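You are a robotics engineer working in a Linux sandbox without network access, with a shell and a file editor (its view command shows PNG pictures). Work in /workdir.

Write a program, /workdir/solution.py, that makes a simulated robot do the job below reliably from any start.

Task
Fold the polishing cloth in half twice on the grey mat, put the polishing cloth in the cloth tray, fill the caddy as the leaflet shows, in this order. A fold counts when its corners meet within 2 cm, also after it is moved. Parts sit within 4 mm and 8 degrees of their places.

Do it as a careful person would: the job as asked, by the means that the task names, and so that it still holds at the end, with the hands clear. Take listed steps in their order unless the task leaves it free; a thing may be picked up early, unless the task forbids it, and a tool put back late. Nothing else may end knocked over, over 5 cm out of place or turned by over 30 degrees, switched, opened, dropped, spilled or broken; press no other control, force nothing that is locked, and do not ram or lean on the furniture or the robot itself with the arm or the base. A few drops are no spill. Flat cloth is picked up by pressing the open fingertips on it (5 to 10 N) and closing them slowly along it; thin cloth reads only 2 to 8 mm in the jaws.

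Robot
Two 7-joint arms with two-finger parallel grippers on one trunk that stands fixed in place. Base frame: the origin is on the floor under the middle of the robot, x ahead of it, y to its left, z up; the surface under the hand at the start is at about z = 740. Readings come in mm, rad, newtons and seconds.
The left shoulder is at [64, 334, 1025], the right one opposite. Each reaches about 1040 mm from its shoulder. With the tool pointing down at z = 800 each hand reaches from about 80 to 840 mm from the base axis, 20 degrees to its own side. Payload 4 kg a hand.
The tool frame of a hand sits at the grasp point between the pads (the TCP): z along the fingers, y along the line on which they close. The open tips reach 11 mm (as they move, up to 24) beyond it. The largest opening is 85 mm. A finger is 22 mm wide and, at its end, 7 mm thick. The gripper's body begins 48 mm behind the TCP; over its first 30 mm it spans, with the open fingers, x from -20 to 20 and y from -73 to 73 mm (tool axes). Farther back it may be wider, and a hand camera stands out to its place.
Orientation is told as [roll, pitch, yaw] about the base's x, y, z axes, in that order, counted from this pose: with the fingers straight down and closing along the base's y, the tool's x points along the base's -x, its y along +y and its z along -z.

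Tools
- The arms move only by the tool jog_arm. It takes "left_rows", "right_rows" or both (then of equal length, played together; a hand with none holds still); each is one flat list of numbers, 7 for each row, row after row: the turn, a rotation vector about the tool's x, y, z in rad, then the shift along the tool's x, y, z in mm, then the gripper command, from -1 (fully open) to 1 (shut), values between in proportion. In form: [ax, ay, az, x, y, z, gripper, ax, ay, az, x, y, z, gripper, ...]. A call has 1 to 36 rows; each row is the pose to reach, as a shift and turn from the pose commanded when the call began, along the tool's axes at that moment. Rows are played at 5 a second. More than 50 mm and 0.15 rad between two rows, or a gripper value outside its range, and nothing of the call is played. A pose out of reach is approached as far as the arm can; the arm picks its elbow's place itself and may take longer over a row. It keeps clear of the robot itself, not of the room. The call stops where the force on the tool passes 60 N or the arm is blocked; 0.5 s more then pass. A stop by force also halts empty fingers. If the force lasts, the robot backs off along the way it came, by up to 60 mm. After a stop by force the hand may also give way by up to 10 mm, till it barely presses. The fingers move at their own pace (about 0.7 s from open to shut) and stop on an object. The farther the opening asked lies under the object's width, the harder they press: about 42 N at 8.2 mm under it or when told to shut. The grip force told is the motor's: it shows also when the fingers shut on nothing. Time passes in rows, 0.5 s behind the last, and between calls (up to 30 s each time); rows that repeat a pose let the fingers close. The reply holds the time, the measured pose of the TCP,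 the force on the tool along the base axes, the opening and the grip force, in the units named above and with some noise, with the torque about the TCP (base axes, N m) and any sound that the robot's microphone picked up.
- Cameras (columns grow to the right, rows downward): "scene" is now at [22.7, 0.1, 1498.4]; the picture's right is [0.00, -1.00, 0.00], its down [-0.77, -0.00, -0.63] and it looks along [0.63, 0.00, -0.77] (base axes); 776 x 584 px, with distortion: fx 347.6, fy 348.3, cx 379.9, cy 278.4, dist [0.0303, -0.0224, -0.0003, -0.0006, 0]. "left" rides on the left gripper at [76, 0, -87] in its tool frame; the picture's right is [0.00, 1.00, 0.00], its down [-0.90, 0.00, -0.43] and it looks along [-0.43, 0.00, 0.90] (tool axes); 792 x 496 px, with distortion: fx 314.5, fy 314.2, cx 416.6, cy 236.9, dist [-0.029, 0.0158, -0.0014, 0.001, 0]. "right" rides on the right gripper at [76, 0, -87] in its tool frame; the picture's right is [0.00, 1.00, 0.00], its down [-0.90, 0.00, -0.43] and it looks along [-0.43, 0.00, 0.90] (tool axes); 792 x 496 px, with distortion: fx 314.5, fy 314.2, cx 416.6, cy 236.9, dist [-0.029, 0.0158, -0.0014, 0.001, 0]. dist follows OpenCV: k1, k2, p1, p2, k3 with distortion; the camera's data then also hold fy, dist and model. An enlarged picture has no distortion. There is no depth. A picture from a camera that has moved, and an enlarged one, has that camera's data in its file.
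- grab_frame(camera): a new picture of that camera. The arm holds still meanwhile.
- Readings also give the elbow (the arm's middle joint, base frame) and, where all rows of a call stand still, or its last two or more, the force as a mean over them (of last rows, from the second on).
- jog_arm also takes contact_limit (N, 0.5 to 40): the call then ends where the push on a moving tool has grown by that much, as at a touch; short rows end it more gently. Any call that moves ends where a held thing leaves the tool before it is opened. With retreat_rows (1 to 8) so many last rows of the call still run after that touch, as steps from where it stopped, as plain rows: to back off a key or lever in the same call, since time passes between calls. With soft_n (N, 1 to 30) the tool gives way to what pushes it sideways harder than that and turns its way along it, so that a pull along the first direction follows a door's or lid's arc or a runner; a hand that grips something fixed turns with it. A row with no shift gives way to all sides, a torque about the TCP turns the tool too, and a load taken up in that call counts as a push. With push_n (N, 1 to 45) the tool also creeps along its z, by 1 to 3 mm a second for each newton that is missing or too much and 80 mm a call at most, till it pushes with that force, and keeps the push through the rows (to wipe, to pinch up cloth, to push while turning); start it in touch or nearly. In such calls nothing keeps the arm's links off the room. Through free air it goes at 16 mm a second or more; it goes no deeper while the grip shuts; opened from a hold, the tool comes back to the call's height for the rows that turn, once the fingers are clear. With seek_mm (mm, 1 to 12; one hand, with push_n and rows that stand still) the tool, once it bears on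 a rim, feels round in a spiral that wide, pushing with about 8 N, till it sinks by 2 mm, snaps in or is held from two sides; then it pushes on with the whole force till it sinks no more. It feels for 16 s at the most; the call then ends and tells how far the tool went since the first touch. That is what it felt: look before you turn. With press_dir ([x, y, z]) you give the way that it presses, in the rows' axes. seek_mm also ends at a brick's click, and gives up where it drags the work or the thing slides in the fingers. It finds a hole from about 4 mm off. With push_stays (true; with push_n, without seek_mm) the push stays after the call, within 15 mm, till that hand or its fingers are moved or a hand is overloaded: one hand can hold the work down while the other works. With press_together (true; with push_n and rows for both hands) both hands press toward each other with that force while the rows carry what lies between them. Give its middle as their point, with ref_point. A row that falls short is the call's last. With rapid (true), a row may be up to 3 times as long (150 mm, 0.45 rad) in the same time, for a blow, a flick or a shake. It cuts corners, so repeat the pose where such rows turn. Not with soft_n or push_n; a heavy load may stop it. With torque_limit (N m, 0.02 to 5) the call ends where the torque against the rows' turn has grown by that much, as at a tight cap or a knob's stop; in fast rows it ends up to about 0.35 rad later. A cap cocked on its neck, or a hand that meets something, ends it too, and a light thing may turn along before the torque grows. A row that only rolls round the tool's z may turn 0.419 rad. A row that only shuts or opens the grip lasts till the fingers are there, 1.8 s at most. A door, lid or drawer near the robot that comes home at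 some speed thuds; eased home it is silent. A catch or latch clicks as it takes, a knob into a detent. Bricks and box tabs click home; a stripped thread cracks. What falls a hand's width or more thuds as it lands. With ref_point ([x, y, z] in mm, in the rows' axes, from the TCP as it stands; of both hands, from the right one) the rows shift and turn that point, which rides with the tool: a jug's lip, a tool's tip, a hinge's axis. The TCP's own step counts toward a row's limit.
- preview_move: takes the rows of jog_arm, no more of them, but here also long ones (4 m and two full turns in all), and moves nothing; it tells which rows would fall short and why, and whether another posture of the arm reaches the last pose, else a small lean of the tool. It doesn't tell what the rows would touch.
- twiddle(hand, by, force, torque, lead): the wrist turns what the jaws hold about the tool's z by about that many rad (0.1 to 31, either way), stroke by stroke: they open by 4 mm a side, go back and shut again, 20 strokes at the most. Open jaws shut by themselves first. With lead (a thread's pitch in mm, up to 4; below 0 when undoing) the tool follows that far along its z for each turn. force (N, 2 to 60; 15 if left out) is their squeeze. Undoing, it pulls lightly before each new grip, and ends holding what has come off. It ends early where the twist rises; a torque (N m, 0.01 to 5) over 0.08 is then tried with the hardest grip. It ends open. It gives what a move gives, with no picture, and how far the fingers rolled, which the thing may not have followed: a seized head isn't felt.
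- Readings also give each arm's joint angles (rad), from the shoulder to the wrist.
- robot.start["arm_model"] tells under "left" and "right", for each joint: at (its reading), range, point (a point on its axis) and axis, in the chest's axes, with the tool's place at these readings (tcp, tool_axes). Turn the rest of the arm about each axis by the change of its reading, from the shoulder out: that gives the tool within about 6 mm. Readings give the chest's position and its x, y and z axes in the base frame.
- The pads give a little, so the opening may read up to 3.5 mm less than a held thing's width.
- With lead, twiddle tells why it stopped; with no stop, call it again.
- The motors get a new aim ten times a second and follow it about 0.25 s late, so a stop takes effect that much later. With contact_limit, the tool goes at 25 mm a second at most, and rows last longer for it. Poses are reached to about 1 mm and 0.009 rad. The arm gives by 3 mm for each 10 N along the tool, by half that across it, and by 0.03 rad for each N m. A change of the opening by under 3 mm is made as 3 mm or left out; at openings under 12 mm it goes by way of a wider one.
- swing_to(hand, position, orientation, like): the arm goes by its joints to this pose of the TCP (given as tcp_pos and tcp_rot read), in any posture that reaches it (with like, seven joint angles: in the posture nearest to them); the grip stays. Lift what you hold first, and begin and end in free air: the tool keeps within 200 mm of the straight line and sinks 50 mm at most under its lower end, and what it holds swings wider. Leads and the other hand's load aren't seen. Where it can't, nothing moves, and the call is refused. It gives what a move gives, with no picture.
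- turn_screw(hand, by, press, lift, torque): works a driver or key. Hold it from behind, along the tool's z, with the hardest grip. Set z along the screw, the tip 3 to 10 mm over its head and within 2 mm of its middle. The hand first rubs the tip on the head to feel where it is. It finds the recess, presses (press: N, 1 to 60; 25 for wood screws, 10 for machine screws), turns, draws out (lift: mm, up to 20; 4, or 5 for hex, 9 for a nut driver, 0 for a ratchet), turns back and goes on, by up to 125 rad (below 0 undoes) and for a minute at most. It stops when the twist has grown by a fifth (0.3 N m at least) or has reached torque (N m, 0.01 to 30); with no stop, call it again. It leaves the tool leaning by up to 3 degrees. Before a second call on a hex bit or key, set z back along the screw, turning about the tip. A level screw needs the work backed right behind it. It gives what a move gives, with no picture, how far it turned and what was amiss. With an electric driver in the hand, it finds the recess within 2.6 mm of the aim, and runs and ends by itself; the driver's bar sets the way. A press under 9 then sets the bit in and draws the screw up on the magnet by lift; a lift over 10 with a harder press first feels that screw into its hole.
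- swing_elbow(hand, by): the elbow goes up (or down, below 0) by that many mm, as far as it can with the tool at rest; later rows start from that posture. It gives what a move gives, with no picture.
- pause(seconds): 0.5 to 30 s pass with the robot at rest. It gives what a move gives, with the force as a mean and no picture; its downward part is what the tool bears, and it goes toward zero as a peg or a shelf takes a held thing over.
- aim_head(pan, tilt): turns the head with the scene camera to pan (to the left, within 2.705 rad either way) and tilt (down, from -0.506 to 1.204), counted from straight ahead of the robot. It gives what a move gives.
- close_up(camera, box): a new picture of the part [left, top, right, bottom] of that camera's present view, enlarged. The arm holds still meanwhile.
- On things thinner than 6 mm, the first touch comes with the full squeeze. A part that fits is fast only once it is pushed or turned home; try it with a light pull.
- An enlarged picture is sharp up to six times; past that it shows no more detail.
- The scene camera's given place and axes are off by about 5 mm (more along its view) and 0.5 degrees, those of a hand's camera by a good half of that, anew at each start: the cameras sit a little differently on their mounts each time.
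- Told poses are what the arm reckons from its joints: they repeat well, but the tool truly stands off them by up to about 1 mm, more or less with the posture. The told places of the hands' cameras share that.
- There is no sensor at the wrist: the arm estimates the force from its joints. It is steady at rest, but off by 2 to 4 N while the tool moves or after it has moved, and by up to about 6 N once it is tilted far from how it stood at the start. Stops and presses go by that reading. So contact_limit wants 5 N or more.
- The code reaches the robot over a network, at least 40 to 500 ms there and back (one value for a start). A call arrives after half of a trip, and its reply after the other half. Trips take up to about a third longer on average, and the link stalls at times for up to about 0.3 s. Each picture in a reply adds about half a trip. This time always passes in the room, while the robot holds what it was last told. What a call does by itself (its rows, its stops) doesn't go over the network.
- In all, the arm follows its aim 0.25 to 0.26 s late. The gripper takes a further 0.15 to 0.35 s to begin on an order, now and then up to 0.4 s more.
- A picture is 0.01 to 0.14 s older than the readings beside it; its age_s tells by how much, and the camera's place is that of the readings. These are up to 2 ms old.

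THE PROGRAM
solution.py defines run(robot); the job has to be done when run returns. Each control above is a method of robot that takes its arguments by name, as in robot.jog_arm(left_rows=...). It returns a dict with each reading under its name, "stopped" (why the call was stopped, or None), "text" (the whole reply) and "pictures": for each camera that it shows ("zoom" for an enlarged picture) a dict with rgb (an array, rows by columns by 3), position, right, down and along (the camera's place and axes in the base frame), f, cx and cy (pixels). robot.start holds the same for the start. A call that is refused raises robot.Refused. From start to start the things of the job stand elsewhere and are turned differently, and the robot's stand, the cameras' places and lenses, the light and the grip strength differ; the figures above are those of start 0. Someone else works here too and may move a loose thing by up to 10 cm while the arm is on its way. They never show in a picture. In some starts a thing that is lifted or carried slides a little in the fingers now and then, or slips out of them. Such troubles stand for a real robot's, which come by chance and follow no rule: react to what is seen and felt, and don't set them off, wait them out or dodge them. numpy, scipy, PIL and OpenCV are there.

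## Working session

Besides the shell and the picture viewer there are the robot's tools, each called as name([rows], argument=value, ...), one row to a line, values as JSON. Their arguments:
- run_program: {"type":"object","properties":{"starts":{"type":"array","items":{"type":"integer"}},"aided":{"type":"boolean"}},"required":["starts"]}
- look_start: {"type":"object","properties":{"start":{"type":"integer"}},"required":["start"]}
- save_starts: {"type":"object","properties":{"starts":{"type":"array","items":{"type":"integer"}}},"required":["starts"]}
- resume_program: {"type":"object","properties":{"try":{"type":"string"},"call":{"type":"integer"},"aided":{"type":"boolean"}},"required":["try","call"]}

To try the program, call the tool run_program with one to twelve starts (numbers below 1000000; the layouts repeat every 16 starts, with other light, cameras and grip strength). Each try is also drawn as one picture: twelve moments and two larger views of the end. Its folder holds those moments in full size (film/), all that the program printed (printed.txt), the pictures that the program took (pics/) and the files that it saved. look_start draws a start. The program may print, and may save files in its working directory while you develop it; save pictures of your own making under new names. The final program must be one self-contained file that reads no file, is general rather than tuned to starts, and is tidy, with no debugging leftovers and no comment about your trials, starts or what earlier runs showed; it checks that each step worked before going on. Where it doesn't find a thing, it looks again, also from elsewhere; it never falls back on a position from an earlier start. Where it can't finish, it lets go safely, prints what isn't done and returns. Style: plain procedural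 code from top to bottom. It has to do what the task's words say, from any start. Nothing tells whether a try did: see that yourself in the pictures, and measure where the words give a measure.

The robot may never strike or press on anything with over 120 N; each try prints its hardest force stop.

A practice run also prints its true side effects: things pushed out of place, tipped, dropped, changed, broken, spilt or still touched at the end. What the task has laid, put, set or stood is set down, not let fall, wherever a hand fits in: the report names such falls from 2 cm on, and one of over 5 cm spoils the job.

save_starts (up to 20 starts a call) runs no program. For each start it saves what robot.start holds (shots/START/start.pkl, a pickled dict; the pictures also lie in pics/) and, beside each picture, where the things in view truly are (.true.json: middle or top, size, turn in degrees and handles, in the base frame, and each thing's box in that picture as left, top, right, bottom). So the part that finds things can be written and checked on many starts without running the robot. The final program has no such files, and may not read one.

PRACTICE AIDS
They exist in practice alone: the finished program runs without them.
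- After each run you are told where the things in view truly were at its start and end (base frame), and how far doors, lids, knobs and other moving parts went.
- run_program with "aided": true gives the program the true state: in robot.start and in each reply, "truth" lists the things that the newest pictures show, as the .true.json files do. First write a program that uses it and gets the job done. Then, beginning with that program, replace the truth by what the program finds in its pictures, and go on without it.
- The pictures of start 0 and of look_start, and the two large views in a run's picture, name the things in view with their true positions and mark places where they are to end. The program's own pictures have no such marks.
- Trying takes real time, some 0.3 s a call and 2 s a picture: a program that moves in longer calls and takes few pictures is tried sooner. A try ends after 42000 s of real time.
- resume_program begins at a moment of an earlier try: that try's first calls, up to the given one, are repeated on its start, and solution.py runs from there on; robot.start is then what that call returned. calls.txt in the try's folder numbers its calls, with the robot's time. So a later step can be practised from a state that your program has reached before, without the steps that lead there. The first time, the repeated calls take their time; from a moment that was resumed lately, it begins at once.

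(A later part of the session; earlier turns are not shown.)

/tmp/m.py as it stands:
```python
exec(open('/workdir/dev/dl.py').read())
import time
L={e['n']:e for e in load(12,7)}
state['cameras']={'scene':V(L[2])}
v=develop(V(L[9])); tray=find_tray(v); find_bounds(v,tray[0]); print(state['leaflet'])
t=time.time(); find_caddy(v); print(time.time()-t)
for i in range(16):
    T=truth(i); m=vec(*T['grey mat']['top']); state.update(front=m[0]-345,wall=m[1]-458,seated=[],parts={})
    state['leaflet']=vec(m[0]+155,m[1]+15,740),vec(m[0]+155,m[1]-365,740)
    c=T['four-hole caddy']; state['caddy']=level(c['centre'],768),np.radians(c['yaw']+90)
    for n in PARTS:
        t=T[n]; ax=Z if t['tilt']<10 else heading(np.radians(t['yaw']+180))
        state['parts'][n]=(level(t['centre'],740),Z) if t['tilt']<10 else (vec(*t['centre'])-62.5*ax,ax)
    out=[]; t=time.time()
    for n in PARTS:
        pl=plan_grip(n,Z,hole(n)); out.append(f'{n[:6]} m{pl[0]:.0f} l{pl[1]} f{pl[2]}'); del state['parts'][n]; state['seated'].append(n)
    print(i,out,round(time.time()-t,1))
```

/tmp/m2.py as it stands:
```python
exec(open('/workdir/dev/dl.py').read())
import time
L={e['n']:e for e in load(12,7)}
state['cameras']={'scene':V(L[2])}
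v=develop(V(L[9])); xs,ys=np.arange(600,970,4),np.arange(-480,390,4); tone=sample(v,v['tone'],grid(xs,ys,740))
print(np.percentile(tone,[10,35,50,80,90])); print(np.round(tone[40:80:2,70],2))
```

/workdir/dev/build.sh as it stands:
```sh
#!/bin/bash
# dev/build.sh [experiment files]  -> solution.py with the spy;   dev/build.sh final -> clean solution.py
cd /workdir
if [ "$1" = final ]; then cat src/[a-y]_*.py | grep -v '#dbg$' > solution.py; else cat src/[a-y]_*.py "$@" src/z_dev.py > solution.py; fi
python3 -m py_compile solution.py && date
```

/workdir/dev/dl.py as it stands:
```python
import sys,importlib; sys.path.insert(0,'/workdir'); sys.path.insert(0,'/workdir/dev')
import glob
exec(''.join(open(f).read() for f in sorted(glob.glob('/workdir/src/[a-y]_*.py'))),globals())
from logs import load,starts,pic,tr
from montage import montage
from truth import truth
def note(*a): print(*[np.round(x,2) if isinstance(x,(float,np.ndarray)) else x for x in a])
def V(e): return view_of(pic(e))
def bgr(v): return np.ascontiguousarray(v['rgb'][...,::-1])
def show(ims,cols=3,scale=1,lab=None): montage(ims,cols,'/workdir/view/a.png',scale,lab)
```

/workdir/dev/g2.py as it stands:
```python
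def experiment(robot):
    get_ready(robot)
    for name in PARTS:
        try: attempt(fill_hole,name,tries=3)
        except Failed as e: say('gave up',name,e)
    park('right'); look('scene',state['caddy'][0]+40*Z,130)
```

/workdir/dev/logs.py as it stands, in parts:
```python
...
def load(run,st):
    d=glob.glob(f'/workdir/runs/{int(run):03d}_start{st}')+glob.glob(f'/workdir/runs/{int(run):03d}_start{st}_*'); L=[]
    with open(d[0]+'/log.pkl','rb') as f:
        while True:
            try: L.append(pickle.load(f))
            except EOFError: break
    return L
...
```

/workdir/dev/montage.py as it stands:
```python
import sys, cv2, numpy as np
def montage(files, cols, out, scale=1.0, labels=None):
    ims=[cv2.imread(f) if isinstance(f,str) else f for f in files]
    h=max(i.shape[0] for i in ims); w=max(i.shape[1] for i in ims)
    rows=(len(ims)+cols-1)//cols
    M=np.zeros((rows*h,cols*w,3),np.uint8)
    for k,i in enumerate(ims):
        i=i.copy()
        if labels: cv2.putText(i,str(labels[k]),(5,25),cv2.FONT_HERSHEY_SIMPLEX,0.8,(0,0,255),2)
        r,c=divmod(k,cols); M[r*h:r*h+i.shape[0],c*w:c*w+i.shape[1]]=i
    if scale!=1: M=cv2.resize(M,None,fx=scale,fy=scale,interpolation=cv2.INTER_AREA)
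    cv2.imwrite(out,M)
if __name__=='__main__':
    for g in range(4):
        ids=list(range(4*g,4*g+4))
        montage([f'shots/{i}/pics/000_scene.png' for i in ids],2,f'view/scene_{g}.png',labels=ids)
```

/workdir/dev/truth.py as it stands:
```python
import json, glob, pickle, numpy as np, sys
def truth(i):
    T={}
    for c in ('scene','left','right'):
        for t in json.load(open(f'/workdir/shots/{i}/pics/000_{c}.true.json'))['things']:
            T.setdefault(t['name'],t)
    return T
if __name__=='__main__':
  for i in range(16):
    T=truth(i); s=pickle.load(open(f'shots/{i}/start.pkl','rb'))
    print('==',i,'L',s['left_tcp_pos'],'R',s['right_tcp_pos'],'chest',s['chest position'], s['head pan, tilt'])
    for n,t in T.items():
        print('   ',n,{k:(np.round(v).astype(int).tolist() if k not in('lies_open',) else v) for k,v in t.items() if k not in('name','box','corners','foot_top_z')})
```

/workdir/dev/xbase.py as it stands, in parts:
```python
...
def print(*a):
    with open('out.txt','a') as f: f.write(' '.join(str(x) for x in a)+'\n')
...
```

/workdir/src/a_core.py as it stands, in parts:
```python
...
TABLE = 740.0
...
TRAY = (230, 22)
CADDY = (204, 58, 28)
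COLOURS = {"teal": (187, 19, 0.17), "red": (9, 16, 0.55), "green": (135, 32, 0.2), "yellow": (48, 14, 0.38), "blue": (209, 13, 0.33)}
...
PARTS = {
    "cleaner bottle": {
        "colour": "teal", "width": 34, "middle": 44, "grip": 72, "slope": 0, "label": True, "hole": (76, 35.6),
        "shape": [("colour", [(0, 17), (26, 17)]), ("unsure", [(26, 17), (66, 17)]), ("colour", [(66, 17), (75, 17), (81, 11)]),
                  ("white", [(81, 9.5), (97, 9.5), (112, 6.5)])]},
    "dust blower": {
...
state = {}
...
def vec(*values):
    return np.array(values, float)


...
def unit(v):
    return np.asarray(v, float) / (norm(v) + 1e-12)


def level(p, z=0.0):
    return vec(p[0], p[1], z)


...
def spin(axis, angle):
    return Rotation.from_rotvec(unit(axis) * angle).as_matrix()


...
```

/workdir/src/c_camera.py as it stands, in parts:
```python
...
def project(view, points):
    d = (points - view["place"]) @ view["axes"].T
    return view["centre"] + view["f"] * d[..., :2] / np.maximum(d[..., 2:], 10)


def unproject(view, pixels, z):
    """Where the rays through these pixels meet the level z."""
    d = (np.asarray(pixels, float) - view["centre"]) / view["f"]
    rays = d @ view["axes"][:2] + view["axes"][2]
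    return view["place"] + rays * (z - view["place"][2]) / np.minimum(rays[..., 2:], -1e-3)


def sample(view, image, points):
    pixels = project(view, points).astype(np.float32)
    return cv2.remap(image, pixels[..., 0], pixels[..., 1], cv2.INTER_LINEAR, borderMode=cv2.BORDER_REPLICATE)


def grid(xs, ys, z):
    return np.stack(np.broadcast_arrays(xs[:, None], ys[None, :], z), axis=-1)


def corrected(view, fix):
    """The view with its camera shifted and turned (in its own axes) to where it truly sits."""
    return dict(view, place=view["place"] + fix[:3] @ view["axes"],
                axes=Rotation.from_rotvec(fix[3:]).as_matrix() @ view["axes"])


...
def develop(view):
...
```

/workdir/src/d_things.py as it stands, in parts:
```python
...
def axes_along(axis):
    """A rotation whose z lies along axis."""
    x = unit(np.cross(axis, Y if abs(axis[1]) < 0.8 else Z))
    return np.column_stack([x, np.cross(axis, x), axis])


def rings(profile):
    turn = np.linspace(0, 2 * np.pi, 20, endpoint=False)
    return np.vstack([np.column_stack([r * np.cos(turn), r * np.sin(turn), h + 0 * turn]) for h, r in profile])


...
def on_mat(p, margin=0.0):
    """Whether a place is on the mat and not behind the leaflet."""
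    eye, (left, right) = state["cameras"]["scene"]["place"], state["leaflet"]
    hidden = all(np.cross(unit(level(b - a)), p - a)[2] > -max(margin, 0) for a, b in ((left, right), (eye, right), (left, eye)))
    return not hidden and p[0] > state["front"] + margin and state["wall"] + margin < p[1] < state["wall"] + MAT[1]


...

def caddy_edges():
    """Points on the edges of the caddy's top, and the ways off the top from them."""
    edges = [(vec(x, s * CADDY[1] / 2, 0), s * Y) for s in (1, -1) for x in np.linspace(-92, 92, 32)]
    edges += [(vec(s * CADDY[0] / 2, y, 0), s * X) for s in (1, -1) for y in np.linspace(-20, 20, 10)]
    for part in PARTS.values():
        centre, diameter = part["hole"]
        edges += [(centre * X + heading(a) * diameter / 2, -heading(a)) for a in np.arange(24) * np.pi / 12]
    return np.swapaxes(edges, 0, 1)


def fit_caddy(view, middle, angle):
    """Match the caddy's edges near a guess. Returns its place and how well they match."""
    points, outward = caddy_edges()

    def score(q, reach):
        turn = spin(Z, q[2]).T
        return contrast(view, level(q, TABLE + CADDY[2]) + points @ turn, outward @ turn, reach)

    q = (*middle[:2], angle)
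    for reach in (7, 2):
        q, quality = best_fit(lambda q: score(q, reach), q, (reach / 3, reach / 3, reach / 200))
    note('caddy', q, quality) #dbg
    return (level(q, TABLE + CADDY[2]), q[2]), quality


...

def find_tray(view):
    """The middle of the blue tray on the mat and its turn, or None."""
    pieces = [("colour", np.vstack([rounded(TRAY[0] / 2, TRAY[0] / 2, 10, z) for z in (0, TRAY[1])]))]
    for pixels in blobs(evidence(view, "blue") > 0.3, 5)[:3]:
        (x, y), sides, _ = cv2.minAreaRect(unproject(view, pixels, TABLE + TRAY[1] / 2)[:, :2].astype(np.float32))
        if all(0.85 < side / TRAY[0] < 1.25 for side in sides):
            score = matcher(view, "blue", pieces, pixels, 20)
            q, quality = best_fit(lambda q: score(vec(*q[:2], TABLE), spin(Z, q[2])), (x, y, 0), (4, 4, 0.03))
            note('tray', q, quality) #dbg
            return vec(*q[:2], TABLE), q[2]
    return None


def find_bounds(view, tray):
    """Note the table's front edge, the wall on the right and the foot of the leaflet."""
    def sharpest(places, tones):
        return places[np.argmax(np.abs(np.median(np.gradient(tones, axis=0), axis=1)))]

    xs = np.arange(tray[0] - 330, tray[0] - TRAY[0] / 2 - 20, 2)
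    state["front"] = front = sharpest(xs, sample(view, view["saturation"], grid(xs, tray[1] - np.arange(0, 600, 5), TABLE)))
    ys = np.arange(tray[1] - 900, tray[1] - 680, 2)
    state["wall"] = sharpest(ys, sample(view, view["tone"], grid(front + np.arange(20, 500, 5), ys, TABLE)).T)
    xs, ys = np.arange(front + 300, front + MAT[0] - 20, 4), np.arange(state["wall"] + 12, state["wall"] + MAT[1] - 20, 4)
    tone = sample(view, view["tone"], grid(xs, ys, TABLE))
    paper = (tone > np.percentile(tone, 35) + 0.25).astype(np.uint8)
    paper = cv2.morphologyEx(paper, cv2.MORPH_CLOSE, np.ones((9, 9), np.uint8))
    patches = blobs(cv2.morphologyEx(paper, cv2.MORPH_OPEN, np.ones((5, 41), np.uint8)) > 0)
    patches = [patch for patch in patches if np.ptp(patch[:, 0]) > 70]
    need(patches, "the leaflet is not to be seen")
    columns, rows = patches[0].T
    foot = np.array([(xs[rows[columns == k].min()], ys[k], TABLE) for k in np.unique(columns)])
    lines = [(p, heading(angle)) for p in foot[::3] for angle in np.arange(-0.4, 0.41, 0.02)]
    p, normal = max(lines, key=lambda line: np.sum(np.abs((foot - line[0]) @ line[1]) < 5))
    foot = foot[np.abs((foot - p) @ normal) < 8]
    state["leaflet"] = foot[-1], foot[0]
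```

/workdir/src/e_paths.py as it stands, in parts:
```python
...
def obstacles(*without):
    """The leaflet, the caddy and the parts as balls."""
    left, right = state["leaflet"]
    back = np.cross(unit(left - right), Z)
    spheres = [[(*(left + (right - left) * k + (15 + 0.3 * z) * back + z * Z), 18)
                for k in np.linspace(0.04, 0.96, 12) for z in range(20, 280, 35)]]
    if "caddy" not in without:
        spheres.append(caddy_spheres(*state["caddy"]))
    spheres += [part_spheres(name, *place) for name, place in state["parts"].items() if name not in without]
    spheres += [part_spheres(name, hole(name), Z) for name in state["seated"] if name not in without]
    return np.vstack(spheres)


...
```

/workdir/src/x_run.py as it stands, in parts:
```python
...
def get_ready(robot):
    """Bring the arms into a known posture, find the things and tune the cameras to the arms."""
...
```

```bash
cd /workdir; python3 - <<'E'
s=open('src/d_things.py').read()
i=s.index('    points, outward = caddy_edges()\n    xs, ys'); j=s.index('def find_tray')
s=s[:i]+'''    place, quality = fit_caddy(view, *search(view, *caddy_edges(), TABLE + CADDY[2], (0, 520), np.arange(90) * np.pi / 45))
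    return place if quality > 0.25 and on_mat(place[0]) else None


'''+s[j:]
s=s.replace('def caddy_edges','''def search(view, points, outward, z, depths, angles):
    """The place, within these depths of the mat, and the turn at which a bright shape's edges show best."""
    xs, ys = state["front"] + np.arange(-100, 700, 4), state["wall"] + np.arange(-100, 1000, 4)
    cells = grid(xs, ys, z)
    slopes = np.gradient(cv2.GaussianBlur(sample(view, view["tone"], cells), (0, 0), 0.7))
    pixels = project(view, cells)
    shown = np.all((pixels > 0) & (pixels < view["rgb"].shape[1::-1]), axis=-1)
    spectra = rfft2(shown * np.array(slopes) / (np.hypot(*slopes) + 0.04))
    allowed = (cells[..., 0] > state["front"] + depths[0]) & (cells[..., 0] < state["front"] + depths[1])
    guesses = []
    for angle in angles:
        turn, stencil = spin(Z, angle).T, np.zeros((2, len(xs), len(ys)), np.float32)
        rows, columns, _ = np.round(points @ turn / 4).astype(int).T
        stencil[:, rows, columns] = -(outward @ turn).T[:2]
        response = allowed * irfft2(np.sum(spectra * rfft2(stencil).conj(), axis=0), stencil.shape[1:])
        guesses.append((response.max(), cells.reshape(-1, 3)[response.argmax()], angle))
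    return max(guesses, key=lambda guess: guess[0])[1:]


def caddy_edges''')
i=s.index('    xs, ys = np.arange(front + 300')
s=s[:i]+'''    foot = np.linspace(-0.5, 0.5, 90)[:, None] * LEAFLET * Y
    middle, angle = search(view, foot, np.tile(-X, (90, 1)), TABLE, (330, 620), np.arange(-0.4, 0.41, 0.015))
    state["leaflet"] = middle + spin(Z, angle) @ foot[-1], middle + spin(Z, angle) @ foot[0]
'''
open('src/d_things.py','w').write(s)
s=open('src/a_core.py').read(); s=s.replace('CADDY = (204','LEAFLET = 376\nCADDY = (204'); open('src/a_core.py','w').write(s)
E
head -6 /tmp/m.py > /tmp/m2.py; python3 /tmp/m2.py; dev/build.sh dev/g2.py
```

```text
tray [ 5.2195e+02  3.0017e+02 -2.0000e-02] 0.96
(array([773.46687494, -41.98503448, 740.        ]), array([ 758.43088528, -417.68427458,  740.        ]))
caddy [ 577.91 -228.95    4.55] 0.67
0.14117050170898438
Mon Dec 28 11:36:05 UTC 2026
```

```bash
cd /workdir; head -4 /tmp/m.py > /tmp/m2.py; cat >> /tmp/m2.py <<'E'
v=develop(V(L[9])); print(unproject(v,np.array([[199,127.5],[365.5,131]])/.62,740))
for z in (980,1000,1020): print(unproject(v,np.array([[202,1],[386,4]])/.62,z))
E
python3 /tmp/m2.py
```

```text
[[ 774.86031937   -2.06648563  740.        ]
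 [ 762.13675083 -426.66023662  740.        ]]
[[ 960.68244364   -9.22927809  980.        ]
 [ 946.8462374  -445.89236915  980.        ]]
[[ 924.37608465   -8.87238412 1000.        ]
 [ 911.07492118 -428.64981814 1000.        ]]
[[ 888.06972565   -8.51549015 1020.        ]
 [ 875.30360497 -411.40726713 1020.        ]]
```

```bash
cd /workdir; sed -i 's/LEAFLET = 376/LEAFLET = 420/' src/a_core.py; sed -i 's/(15 + 0.3 \* z) \* back/(17 + 0.5 * z) * back/; s/np.linspace(0.04, 0.96, 12) for z in range(20, 280, 35)/np.linspace(0.035, 0.965, 14) for z in range(15, 260, 30)/' src/e_paths.py; dev/build.sh dev/g2.py
```

```text
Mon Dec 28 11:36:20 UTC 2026
```

run_program(starts=[0,4,7,8,11,13], aided=true)

```text
start 0: the program ran to its end; ended at 227 s after 105 calls; force stops 0; side effects: none; picture: runs/013_start0/film.png
truly, at the start (base frame, mm): polishing cloth middle [626.0, -17.0, 757.0], its own corners [[721.0, -24.0, 747.0], [672.0, -97.0, 741.0], [537.0, -4.0, 741.0], [664.0, 80.0, 741.0]], 26% lying open; grey mat top [748.0, -35.0, 740.0], turned -90.0 degrees; tray top [618.0, 300.0, 744.0], turned -90.0 degrees; four-hole caddy middle [623.0, -223.0, 754.0], turned 147.0 degrees; cleaner bottle middle [902.0, -445.0, 796.0], turned 73.0 degrees; dust blower middle [618.0, -462.0, 804.0], turned 132.0 degrees; swab tube middle [542.0, -399.0, 782.0], turned 159.0 degrees; lens brush middle [465.0, -322.0, 748.0], turned 77.0 degrees
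truly, at the end (base frame, mm): polishing cloth middle [626.0, -17.0, 757.0], its own corners [[721.0, -24.0, 747.0], [672.0, -97.0, 741.0], [537.0, -4.0, 741.0], [664.0, 80.0, 741.0]], 26% lying open; grey mat top [748.0, -35.0, 740.0], turned -90.0 degrees; tray top [618.0, 300.0, 744.0], turned -90.0 degrees; four-hole caddy middle [622.0, -222.0, 754.0], turned 148.0 degrees; cleaner bottle middle [902.0, -445.0, 796.0], turned 73.0 degrees; dust blower middle [618.0, -462.0, 804.0], turned 132.0 degrees; swab tube middle [642.0, -191.0, 787.0], turned 159.0 degrees; lens brush middle [668.0, -151.0, 808.0], turned -105.0 degrees; cloth tray middle [618.0, 300.0, 751.0], turned -90.0 degrees
gave up cleaner bottle the cleaner bottle can't be reached
gave up dust blower the dust blower can't be reached

start 4: the program ran to its end; ended at 63 s after 35 calls; force stops 0; side effects: none; picture: runs/013_start4/film.png
truly, at the start (base frame, mm): polishing cloth middle [616.0, -192.0, 761.0], its own corners [[698.0, -164.0, 752.0], [664.0, -240.0, 741.0], [502.0, -212.0, 741.0], [618.0, -86.0, 741.0]], 24% lying open; grey mat top [798.0, -135.0, 740.0], turned -90.0 degrees; tray top [668.0, 200.0, 744.0], turned -90.0 degrees; four-hole caddy middle [624.0, -451.0, 754.0], turned 1.0 degrees; cleaner bottle middle [797.0, -432.0, 796.0], turned -145.0 degrees; dust blower middle [705.0, -439.0, 804.0], turned -94.0 degrees; swab tube middle [510.0, -555.0, 782.0], turned -35.0 degrees; lens brush middle [530.0, -341.0, 748.0], turned 62.0 degrees; cloth tray middle [668.0, 200.0, 751.0], turned -90.0 degrees
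truly, at the end (base frame, mm): polishing cloth middle [616.0, -192.0, 761.0], its own corners [[698.0, -164.0, 752.0], [664.0, -240.0, 741.0], [502.0, -212.0, 741.0], [618.0, -86.0, 741.0]], 24% lying open; grey mat top [798.0, -135.0, 740.0], turned -90.0 degrees; tray top [668.0, 200.0, 744.0], turned -90.0 degrees; four-hole caddy middle [624.0, -451.0, 754.0], turned 1.0 degrees; cleaner bottle middle [797.0, -432.0, 796.0], turned -145.0 degrees; dust blower middle [705.0, -439.0, 804.0], turned -94.0 degrees; swab tube middle [510.0, -555.0, 782.0], turned -35.0 degrees; lens brush middle [530.0, -341.0, 748.0], turned 62.0 degrees
Traceback (most recent call last):
  File "solution.py", line 979, in run
    try: (globals().get('experiment') or main_run)(Spy(robot))
         ~~~~~~~~~~~~~~~~~~~~~~~~~~~~~~~~~~~~~~~~~^^^^^^^^^^^^
  File "solution.py", line 930, in experiment
    get_ready(robot)
    ~~~~~~~~~^^^^^^^
  File "solution.py", line 872, in get_ready
    calibrate()
    ~~~~~~~~~^^
  File "solution.py", line 892, in calibrate
    raise Failed("the cameras can't be tuned")
<run_path>.Failed: the cameras can't be tuned

start 7: the program ran to its end; ended at 48 s after 30 calls; force stops 0; side effects: none; picture: runs/013_start7/film.png
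truly, at the start (base frame, mm): polishing cloth middle [526.0, 1.0, 758.0], its own corners [[611.0, 1.0, 743.0], [557.0, -70.0, 742.0], [436.0, 12.0, 741.0], [528.0, 118.0, 741.0]], 24% lying open; grey mat top [648.0, -35.0, 740.0], turned -90.0 degrees; tray top [518.0, 300.0, 744.0], turned -90.0 degrees; four-hole caddy middle [581.0, -228.0, 754.0], turned 171.0 degrees; cleaner bottle middle [330.0, -181.0, 796.0], turned -71.0 degrees; dust blower middle [566.0, -425.0, 804.0], turned -157.0 degrees; swab tube middle [428.0, -218.0, 782.0], turned -147.0 degrees; lens brush middle [401.0, -381.0, 748.0], turned 116.0 degrees; cloth tray middle [518.0, 300.0, 751.0], turned -90.0 degrees
truly, at the end (base frame, mm): polishing cloth middle [526.0, 1.0, 758.0], its own corners [[611.0, 1.0, 743.0], [557.0, -70.0, 742.0], [436.0, 12.0, 741.0], [528.0, 118.0, 741.0]], 24% lying open; grey mat top [648.0, -35.0, 740.0], turned -90.0 degrees; tray top [518.0, 300.0, 744.0], turned -90.0 degrees; four-hole caddy middle [581.0, -228.0, 754.0], turned 171.0 degrees; cleaner bottle middle [330.0, -181.0, 796.0], turned -71.0 degrees; dust blower middle [566.0, -425.0, 804.0], turned -157.0 degrees; swab tube middle [428.0, -218.0, 782.0], turned -147.0 degrees; lens brush middle [401.0, -381.0, 748.0], turned 116.0 degrees; cloth tray middle [518.0, 300.0, 751.0], turned -90.0 degrees; scrap tray middle [588.0, 530.0, 754.0], turned -90.0 degrees
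gave up cleaner bottle there is no clear way for the right hand
gave up dust blower there is no clear way for the right hand
gave up swab tube there is no clear way for the right hand
gave up lens brush there is no clear way for the right hand

start 8: the program ran to its end; ended at 56 s after 35 calls; force stops 0; side effects: none; picture: runs/013_start8/film.png
truly, at the start (base frame, mm): polishing cloth middle [412.0, -34.0, 760.0], its own corners [[500.0, -40.0, 747.0], [452.0, -116.0, 741.0], [325.0, -32.0, 741.0], [425.0, 73.0, 741.0]], 24% lying open; grey mat top [598.0, -85.0, 740.0], turned -90.0 degrees; tray top [468.0, 250.0, 744.0], turned -90.0 degrees; four-hole caddy middle [412.0, -268.0, 754.0], turned 172.0 degrees; cleaner bottle middle [476.0, -525.0, 796.0], turned -143.0 degrees; dust blower middle [633.0, -353.0, 804.0], turned -52.0 degrees; swab tube middle [603.0, -209.0, 782.0], turned 22.0 degrees; lens brush middle [318.0, -409.0, 748.0], turned 84.0 degrees; caddy leaflet middle [789.0, -287.0, 873.0], turned -89.0 degrees
truly, at the end (base frame, mm): polishing cloth middle [412.0, -34.0, 760.0], its own corners [[500.0, -40.0, 747.0], [452.0, -116.0, 741.0], [325.0, -32.0, 741.0], [425.0, 73.0, 741.0]], 24% lying open; grey mat top [598.0, -85.0, 740.0], turned -90.0 degrees; tray top [468.0, 250.0, 744.0], turned -90.0 degrees; four-hole caddy middle [412.0, -268.0, 754.0], turned 172.0 degrees; cleaner bottle middle [476.0, -525.0, 796.0], turned -143.0 degrees; dust blower middle [633.0, -353.0, 804.0], turned -52.0 degrees; swab tube middle [603.0, -209.0, 782.0], turned 22.0 degrees; lens brush middle [318.0, -409.0, 748.0], turned 84.0 degrees; cloth tray middle [468.0, 250.0, 751.0], turned -90.0 degrees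; scrap tray middle [538.0, 480.0, 754.0], turned -90.0 degrees; controller faceplate middle [498.0, 685.0, 761.0], turned -90.0 degrees; game controller middle [474.0, 685.0, 751.0], turned -90.0 degrees
Traceback (most recent call last):
  File "solution.py", line 979, in run
    try: (globals().get('experiment') or main_run)(Spy(robot))
         ~~~~~~~~~~~~~~~~~~~~~~~~~~~~~~~~~~~~~~~~~^^^^^^^^^^^^
  File "solution.py", line 930, in experiment
    get_ready(robot)
    ~~~~~~~~~^^^^^^^
  File "solution.py", line 872, in get_ready
    calibrate()
    ~~~~~~~~~^^
  File "solution.py", line 892, in calibrate
    raise Failed("the cameras can't be tuned")
<run_path>.Failed: the cameras can't be tuned

start 11: the program ran to its end; ended at 278 s after 130 calls; force stops 0; side effects: none; picture: runs/013_start11/film.png
truly, at the start (base frame, mm): polishing cloth middle [580.0, -143.0, 759.0], its own corners [[667.0, -138.0, 748.0], [622.0, -206.0, 741.0], [493.0, -136.0, 741.0], [590.0, -27.0, 741.0]], 23% lying open; grey mat top [748.0, -85.0, 740.0], turned -90.0 degrees; tray top [618.0, 250.0, 744.0], turned -90.0 degrees; four-hole caddy middle [676.0, -361.0, 754.0], turned 83.0 degrees; cleaner bottle middle [447.0, -476.0, 796.0], turned 16.0 degrees; dust blower middle [660.0, -467.0, 804.0], turned 33.0 degrees; swab tube middle [569.0, -499.0, 782.0], turned -175.0 degrees; lens brush middle [504.0, -390.0, 748.0], turned 84.0 degrees
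truly, at the end (base frame, mm): polishing cloth middle [580.0, -143.0, 759.0], its own corners [[667.0, -138.0, 748.0], [622.0, -206.0, 741.0], [493.0, -136.0, 741.0], [590.0, -27.0, 741.0]], 23% lying open; grey mat top [748.0, -85.0, 740.0], turned -90.0 degrees; tray top [618.0, 250.0, 744.0], turned -90.0 degrees; four-hole caddy middle [677.0, -361.0, 754.0], turned 83.0 degrees; cleaner bottle middle [602.0, -352.0, 801.0], turned 17.0 degrees; dust blower middle [659.0, -467.0, 804.0], turned 33.0 degrees; swab tube middle [720.0, -348.0, 810.0], turned -173.0 degrees; lens brush middle [478.0, -218.0, 748.0], turned -27.0 degrees; cloth tray middle [618.0, 250.0, 751.0], turned -90.0 degrees
gave up dust blower the jaws missed the dust blower
gave up lens brush the lens brush is not to be seen

start 13: the program ran to its end; ended at 317 s after 159 calls; force stops 0; side effects: none; picture: runs/013_start13/film.png
truly, at the start (base frame, mm): polishing cloth middle [519.0, -161.0, 759.0], its own corners [[606.0, -150.0, 752.0], [581.0, -222.0, 742.0], [439.0, -176.0, 741.0], [517.0, -57.0, 742.0]], 24% lying open; grey mat top [698.0, -135.0, 740.0], turned -90.0 degrees; tray top [568.0, 200.0, 744.0], turned -90.0 degrees; four-hole caddy middle [618.0, -433.0, 754.0], turned -78.0 degrees; cleaner bottle middle [652.0, -546.0, 796.0], turned 134.0 degrees; dust blower middle [486.0, -547.0, 804.0], turned -171.0 degrees; swab tube middle [551.0, -285.0, 782.0], turned -48.0 degrees; lens brush middle [405.0, -412.0, 748.0], turned 71.0 degrees; cloth tray middle [568.0, 200.0, 751.0], turned -90.0 degrees
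truly, at the end (base frame, mm): polishing cloth middle [519.0, -161.0, 759.0], its own corners [[606.0, -150.0, 752.0], [581.0, -222.0, 742.0], [439.0, -176.0, 741.0], [517.0, -57.0, 742.0]], 24% lying open; grey mat top [698.0, -135.0, 740.0], turned -90.0 degrees; tray top [568.0, 200.0, 744.0], turned -90.0 degrees; four-hole caddy middle [619.0, -429.0, 754.0], turned -79.0 degrees; cleaner bottle middle [694.0, -414.0, 801.0], turned 136.0 degrees; dust blower middle [487.0, -548.0, 804.0], turned -171.0 degrees; swab tube middle [582.0, -436.0, 787.0], turned -44.0 degrees; lens brush middle [353.0, -232.0, 748.0], turned -12.0 degrees; scrap tray middle [638.0, 430.0, 754.0], turned -90.0 degrees; new thumb stick middle [595.0, 612.0, 766.0], turned -90.0 degrees; cloth tray middle [568.0, 200.0, 751.0], turned -90.0 degrees; game controller middle [574.0, 635.0, 751.0], turned -90.0 degrees; controller faceplate middle [598.0, 635.0, 761.0], turned -90.0 degrees; new thumb stick middle [595.0, 658.0, 766.0], turned -90.0 degrees
gave up dust blower the jaws missed the dust blower
gave up lens brush the lens brush won't stay put
```

```bash
cd /workdir; for s in 4 8 7 0; do echo == $s; grep -E "^(handcal|calib|bounds|FAILED|tray|plan)" runs/013_start$s/out.txt | cut -c1-130 | awk '!a[$0]++' | head -12; done; grep -E "^go" runs/013_start7/out.txt | tail -2 | cut -c1-200;  grep -E "^#" runs/013_start7/out.txt | grep -v close_ | tail -3 | cut -c1-200
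```

```text
== 4
tray [670,203,-0] 0.99
bounds 444.39 -598.63 [860,67,740] [869,-353,740]
handcal left [1.47,3.17,-4.61] 0.87
handcal right [1.48,-1.3,0.2] 0.69
tray [672,204,0] 0.98
handcal left [1.59,3.38,-4.4] 0.83
handcal right [1.27,-1.55,0.26] 0.69
tray [672,203,-0] 0.99
handcal left [1.32,3.47,-4.09] 0.82
handcal right [1.36,-1.3,0.28] 0.69
tray [671,203,-0] 0.99
== 8
tray [476,257,-0] 0.98
bounds 251.51 -537.46 [694,-75,740] [697,-495,740]
handcal left [1,-11,6] 0.23
handcal right [-2.3,4.22,-1.1] 0.34
tray [467,248,-0] 0.98
handcal left [-1.53,-6.29,-1.88] 0.46
handcal right [-2.58,4.97,-1.28] 0.31
tray [474,250,-0] 0.97
handcal left [-1.9,-5.69,-1.61] 0.49
handcal right [-2.11,4.49,-1.54] 0.33
tray [473,250,-0] 0.97
tray [476,256,-0] 0.98
== 7
tray [523,298,-0] 0.95
bounds 298.90 -493.68 [775,0,740] [759,-420,740]
handcal left [-2.22,0.41,-0.07] 0.67
handcal right [-0.43,3.64,3.84] 0.48
tray [515,299,-0] 0.98
tray [521,297,-0] 0.95
calib [[515,299,740],[581,-226,768]] [-0.84,0.23,-1.31] [0,3,12] 297.42 -380.65
FAILED fill_hole cleaner bottle there is no clear way for the right hand
FAILED fill_hole dust blower there is no clear way for the right hand
FAILED fill_hole swab tube there is no clear way for the right hand
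FAILED fill_hole lens brush there is no clear way for the right hand
== 0
tray [614,310,-0] 0.96
bounds 390.25 -476.31 [815,86,740] [830,-334,740]
handcal left [1.1,0.45,-3.98] 0.63
handcal right [-0.98,-1.89,6.16] 0.54
tray [618,299,0] 0.99
tray [614,310,-0] 0.95
calib [[618,299,740],[620,-223,768]] [2.73,-1.66,1.31] [-4,-8,8] 395.87 -460.58
plan cleaner bottle -18.15 0.75 1 0.00 [905,-446,812] [0.48,-0.48,-0.73] [0.52,-0.52,0.68]
FAILED fill_hole cleaner bottle the cleaner bottle can't be reached
plan cleaner bottle -17.95 0.75 1 0.00 [905,-446,812] [0.48,-0.48,-0.73] [0.52,-0.52,0.68]
plan dust blower -13.08 0.55 -1 0.00 [615,-461,799] [-0,-0.52,-0.85] [0,0.85,-0.52]
FAILED fill_hole dust blower the dust blower can't be reached
go [397,-181,1020] -28.80 -22.08 [array([ 214.4, -320.7,  999.1]), array([ 397.41931369, -180.65241009, 1020.        ])]
go [397,-181,1020] -28.80 -22.08 [array([ 214.4, -320.7,  999.1]), array([ 397.41931369, -180.65241009, 1020.        ])]
#28 [37 193] close survey<fill_hole<attempt scene
#29 [37 197] close survey<fill_hole<attempt scene
#30 [37 202] close experiment scene
```

```bash
cd /workdir; for s in 11 13; do echo == $s; grep -E "^(FAILED|plan|took|grip|down|sought|seated)" runs/013_start$s/out.txt | cut -c1-150 ; done
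```

```text
== 11
plan cleaner bottle 23.24 0.30 -1 0.00 [447,-481,812] [-0.21,-0.21,-0.96] [0.68,0.68,-0.3]
took cleaner bottle [443,-479,740] [0,0,1] 33.20 9.70
grip cleaner bottle [-4.96,0.26,-0.55] [3.32,0.02] 0.84 0.47
grip cleaner bottle [0.18,-0.02,-0.06] [-0,0.01] 0.84 0.84
down cleaner bottle [-0.53,-1.44,0] [-0.67,-0.56,2.15] [0.3, 0.6, -1.6]
seated cleaner bottle [-1.7,-2.07] 1.03
plan dust blower 6.83 0.55 1 0.00 [656,-467,799] [0.14,-0.5,-0.85] [0.22,-0.82,0.52]
took dust blower [658,-465,740] [0,0,1] 46.80 2.90
FAILED fill_hole dust blower the jaws missed the dust blower
plan dust blower 6.80 0.55 1 0.00 [656,-467,799] [0.14,-0.5,-0.85] [0.22,-0.82,0.52]
took dust blower [657,-465,740] [0,0,1] 46.80 3.20
FAILED fill_hole dust blower the jaws missed the dust blower
plan dust blower 6.81 0.55 1 0.00 [655,-467,799] [0.14,-0.5,-0.85] [0.22,-0.82,0.52]
took dust blower [656,-466,740] [0,0,1] 46.80 3.40
FAILED fill_hole dust blower the jaws missed the dust blower
plan swab tube 22.49 0.30 -1 0.00 [569,-502,812] [-0.08,-0.29,-0.96] [0.25,0.92,-0.3]
took swab tube [568,-502,740] [0,0,1] 24.40 20.00
grip swab tube [-11,-0,20] [0.33,-0.1] 0.81 0.64
grip swab tube [-1.14,-0.12,0.08] [3.8,-0.09] 0.90 0.88
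down swab tube [0.02,-0.84,0] [-0,-1,8] [0.2, 0.4, -1.7]
sought swab tube [1,0,7]
seated swab tube [2.33,5.02] 0.76
plan lens brush 15.45 1.57 1 17.97 [499,-392,766] [0,0,-1] [-0.1,-1,-0]
took lens brush [508,-324,748] [-0.09,-1,0] 18.10 20.70
plan lens brush -0.09 0.80 1 24.35 [465,-212,765] [0.62,-0.32,-0.72] [-0.64,0.33,-0.7]
FAILED fill_hole lens brush the lens brush is not where it was
FAILED fill_hole lens brush the lens brush is not to be seen
FAILED fill_hole lens brush the lens brush is not to be seen
== 13
plan cleaner bottle 22.49 0.30 -1 0.00 [658,-551,812] [-0.08,-0.29,-0.96] [0.25,0.92,-0.3]
took cleaner bottle [651,-549,740] [0,0,1] 33.30 12.10
grip cleaner bottle [-3.02,0.07,0.37] [1.75,0.03] 0.85 0.69
down cleaner bottle [0.23,-0.21,0] [-0.03,0.11,4.43] [-0.5, 1.3, 0.5]
seated cleaner bottle [-0.39,-1.82] 1.09
plan dust blower 19.57 0.75 1 0.00 [485,-547,799] [-0,-0.68,-0.73] [-0,-0.73,0.68]
took dust blower [487,-548,740] [0,0,1] 45.90 1.00
FAILED fill_hole dust blower the jaws missed the dust blower
plan dust blower 19.57 0.75 1 0.00 [486,-547,799] [-0,-0.68,-0.73] [-0,-0.73,0.68]
took dust blower [489,-549,740] [0,0,1] 46.50 4.10
FAILED fill_hole dust blower the jaws missed the dust blower
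plan dust blower 19.57 0.75 1 0.00 [486,-546,799] [-0,-0.68,-0.73] [-0,-0.73,0.68]
took dust blower [488,-549,740] [0,0,1] 46.50 3.70
FAILED fill_hole dust blower the jaws missed the dust blower
plan swab tube 28.00 0 1 0.00 [550,-285,812] [0,0,-1] [1,0,0]
took swab tube [550,-285,740] [0,0,1] 24.40 17.30
grip swab tube [-2.49,-0.08,3.41] [-3.33,-0.2] 0.79 0.62
grip swab tube [0.62,-0.01,3.68] [-3.16,0.29] 0.75 0.39
grip swab tube [-0.13,-0.06,-0.04] [0.19,0.26] 0.80 0.79
down swab tube [-0.11,-0.11,0] [0,0,19] [-0.3, -0.5, 0.4]
sought swab tube [-0.59,4.51,-5.53]
seated swab tube [0.47,0.24] 0.84
plan lens brush 13.39 1.90 -1 20.71 [405,-406,768] [-0.11,-0.31,-0.95] [0.31,0.89,-0.32]
took lens brush [425,-355,748] [-0.33,-0.94,0] 18.20 23.40
plan lens brush 5.45 1.20 -1 21.03 [405,-267,768] [0.32,-0.16,-0.93] [0.83,-0.42,0.36]
took lens brush [473,-299,748] [-0.9,0.44,0] 18.20 22.70
FAILED fill_hole lens brush it found no way there; nothing moved
plan lens brush 15.67 1.90 -1 20.71 [355,-236,768] [-0.29,0.14,-0.95] [0.86,-0.4,-0.32]
plan lens brush 11.54 1.57 1 17.97 [394,-253,766] [-0,0,-1] [0.89,-0.45,-0]
plan lens brush 15.64 1.90 -1 20.71 [357,-234,768] [-0.29,0.15,-0.95] [0.84,-0.43,-0.32]
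plan lens brush 11.53 1.57 1 17.97 [393,-253,766] [-0,0,-1] [0.89,-0.45,-0]
FAILED fill_hole lens brush the lens brush won't stay put
plan lens brush 15.67 1.90 -1 20.71 [355,-236,768] [-0.29,0.14,-0.95] [0.86,-0.4,-0.32]
plan lens brush 11.52 1.57 1 17.97 [393,-253,766] [-0,0,-1] [0.89,-0.46,-0]
plan lens brush 15.65 1.90 -1 20.71 [357,-234,768] [-0.29,0.15,-0.95] [0.85,-0.42,-0.32]
plan lens brush 11.53 1.57 1 17.97 [393,-252,766] [-0,0,-1] [0.89,-0.45,-0]
FAILED fill_hole lens brush the lens brush won't stay put
```

```bash
cd /workdir; cat >> dev/dl.py <<'E'
def VV(e):
    v=V(e); f=e.get('fix',{}).get(e['kw']['camera'])
    return develop(corrected(v,f) if f is not None else v)
def pics(run,st,rx):
    import re
    return [e for e in load(run,st) if 'pic' in e and re.search(rx,e['who']+' '+e['kw']['camera'])]
def over(v,name,foot,axis,im=None,col=(255,0,255)):
    im=bgr(v).copy() if im is None else im
    for sh,pr in PARTS[name]['shape']:
        cv2.polylines(im,[cv2.convexHull((project(v,foot+rings(pr)@axes_along(axis).T)*16).astype(np.int32))],True,col,1,cv2.LINE_AA,4)
    return im
def world(st):
    T=truth(st%16); m=vec(*T['grey mat']['top']); state.update(front=m[0]-345,wall=m[1]-458,seated=[],parts={})
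    state['leaflet']=vec(m[0]+120,m[1]+35,740),vec(m[0]+120,m[1]-365,740); state['cameras']={'scene':{'place':vec(23,0,1498)}}
    return T
E
cat > /tmp/m.py <<'E'
exec(open('/workdir/dev/dl.py').read())
E=pics(13,8,'^calibrate_hand')[:2]+pics(13,4,'^calibrate<.* right')[:1]+pics(13,0,'^get_ready.*scene')[-1:]+pics(13,11,'^take')[:1]+pics(13,11,'^take')[4:5]+pics(13,11,'^take')[6:7]+pics(13,11,'^insert')[:1]+pics(13,11,'^insert')[3:4]+pics(13,13,'^insert')[2:3]+pics(13,13,'^take')[8:9]+pics(13,11,'^survey')[-1:]
show([bgr(V(e)) for e in E],4,.5,[str(e['n'])+e['who'][:14] for e in E])
E
python3 /tmp/m.py; grep caddy runs/013_start4/out.txt | head -4
```

```text
caddy [622,-456,2] 0.67
caddy [624,-450,2] 0.89
caddy [622,-456,2] 0.64
caddy [624,-450,2] 0.89
```

View /workdir/view/a.png

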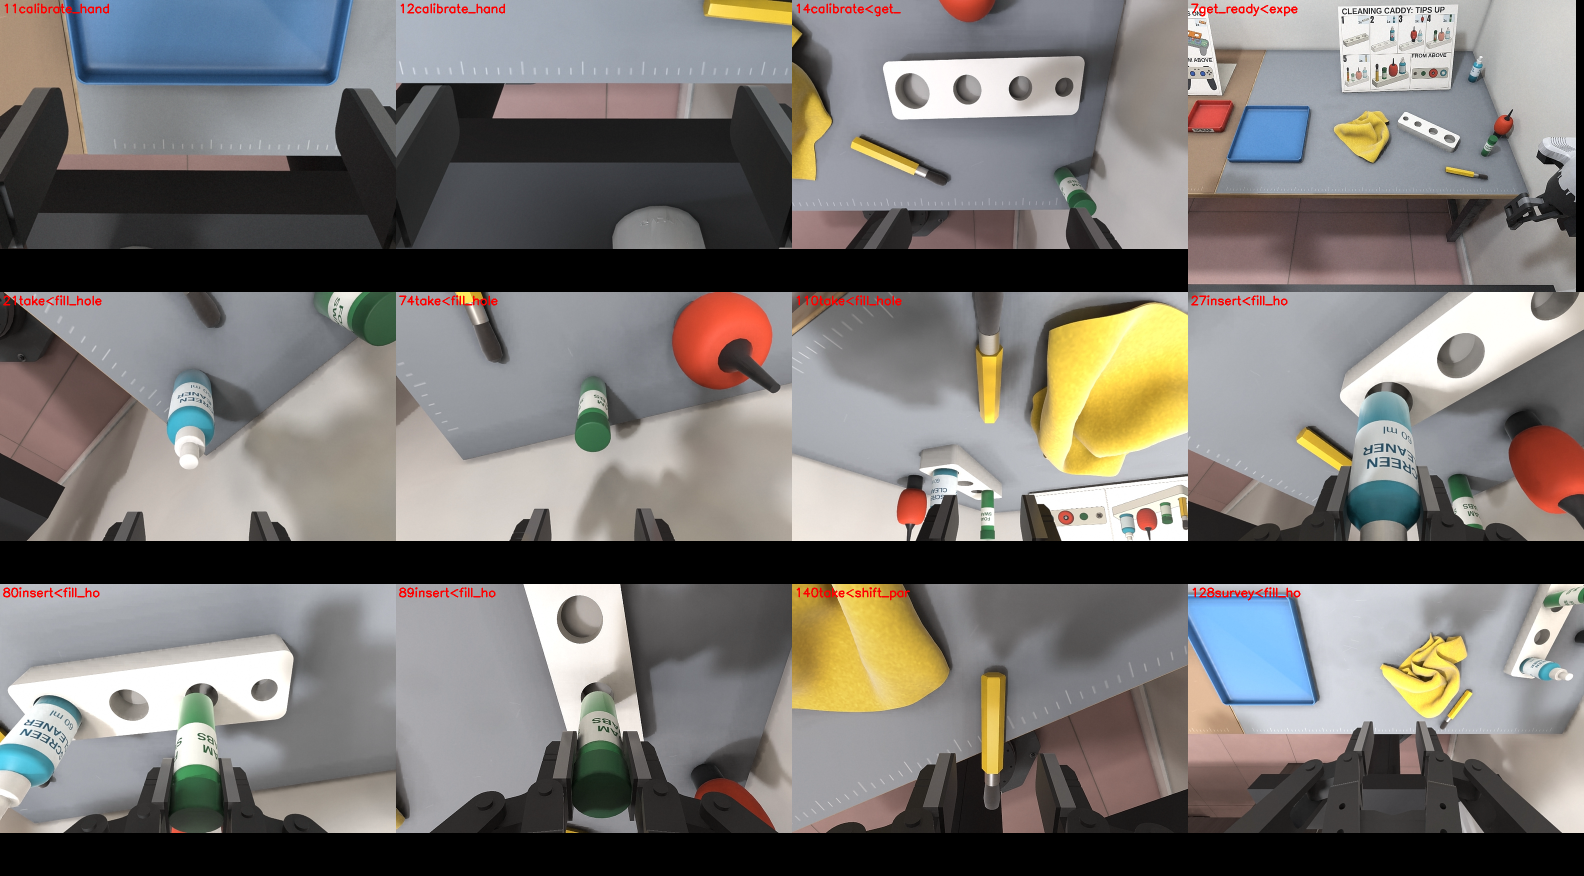

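```bash
cd /workdir; cat > /tmp/m.py <<'E'
exec(open('/workdir/dev/dl.py').read())
def side(v,foot,axis,res=.3,H=135,W=30):
    a=unit(np.cross(foot-v['place'],axis)); n=np.cross(a,axis); n*=np.sign(n@(v['place']-foot))
    hs=np.arange(H,-10,-res); ws=np.arange(-W,W,res)
    return hs,ws,a,n
ims=[]
for st,name,k,r in ((11,'cleaner bottle',0,17),(13,'cleaner bottle',0,17),(11,'swab tube',4,11.6),(13,'swab tube',4,11.6)):
    T=world(st); v=VV(pics(13,st,'^take')[k]); foot=level(T[name]['centre'],740)
    hs,ws,a,n=side(v,foot,Z,H=115,W=22)
    P=foot+hs[:,None,None]*Z+ws[None,:,None]*a+np.sqrt(np.maximum(r*r-ws**2,0))[None,:,None]*n
    im=sample(v,bgr(v),P)
    for h in range(0,115,10): y=int((115-h)/.3); cv2.line(im,(0,y),(15,y),(0,0,255)); cv2.putText(im,str(h),(0,y-2),0,.4,(0,0,255))
    ims.append(im)
L={e['n']:e for e in load(12,7)}; T=truth(7)
for name,k,r,off in (('cleaner bottle',10,17,vec(-1,-1,0)),('swab tube',12,11.6,vec(-2.5,-1,0))):
    v=V(L[k]); foot=level(T[name]['centre'],740)+off;hs,ws,a,n=side(v,foot,Z,H=115,W=22)
    P=foot+hs[:,None,None]*Z+ws[None,:,None]*a+np.sqrt(np.maximum(r*r-ws**2,0))[None,:,None]*n
    im=sample(v,bgr(v),P)
    for h in range(0,115,10): y=int((115-h)/.3); cv2.line(im,(0,y),(15,y),(0,0,255)); cv2.putText(im,str(h),(0,y-2),0,.4,(0,0,255))
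    ims.append(im)
e=pics(13,11,'^insert')[0]; ims.append(bgr(V(e))[100:,280:500]); e=pics(13,11,'^insert')[3]; ims.append(bgr(V(e))[100:,290:500])
show(ims,8)
E
python3 /tmp/m.py
```

```text
(no output)
```

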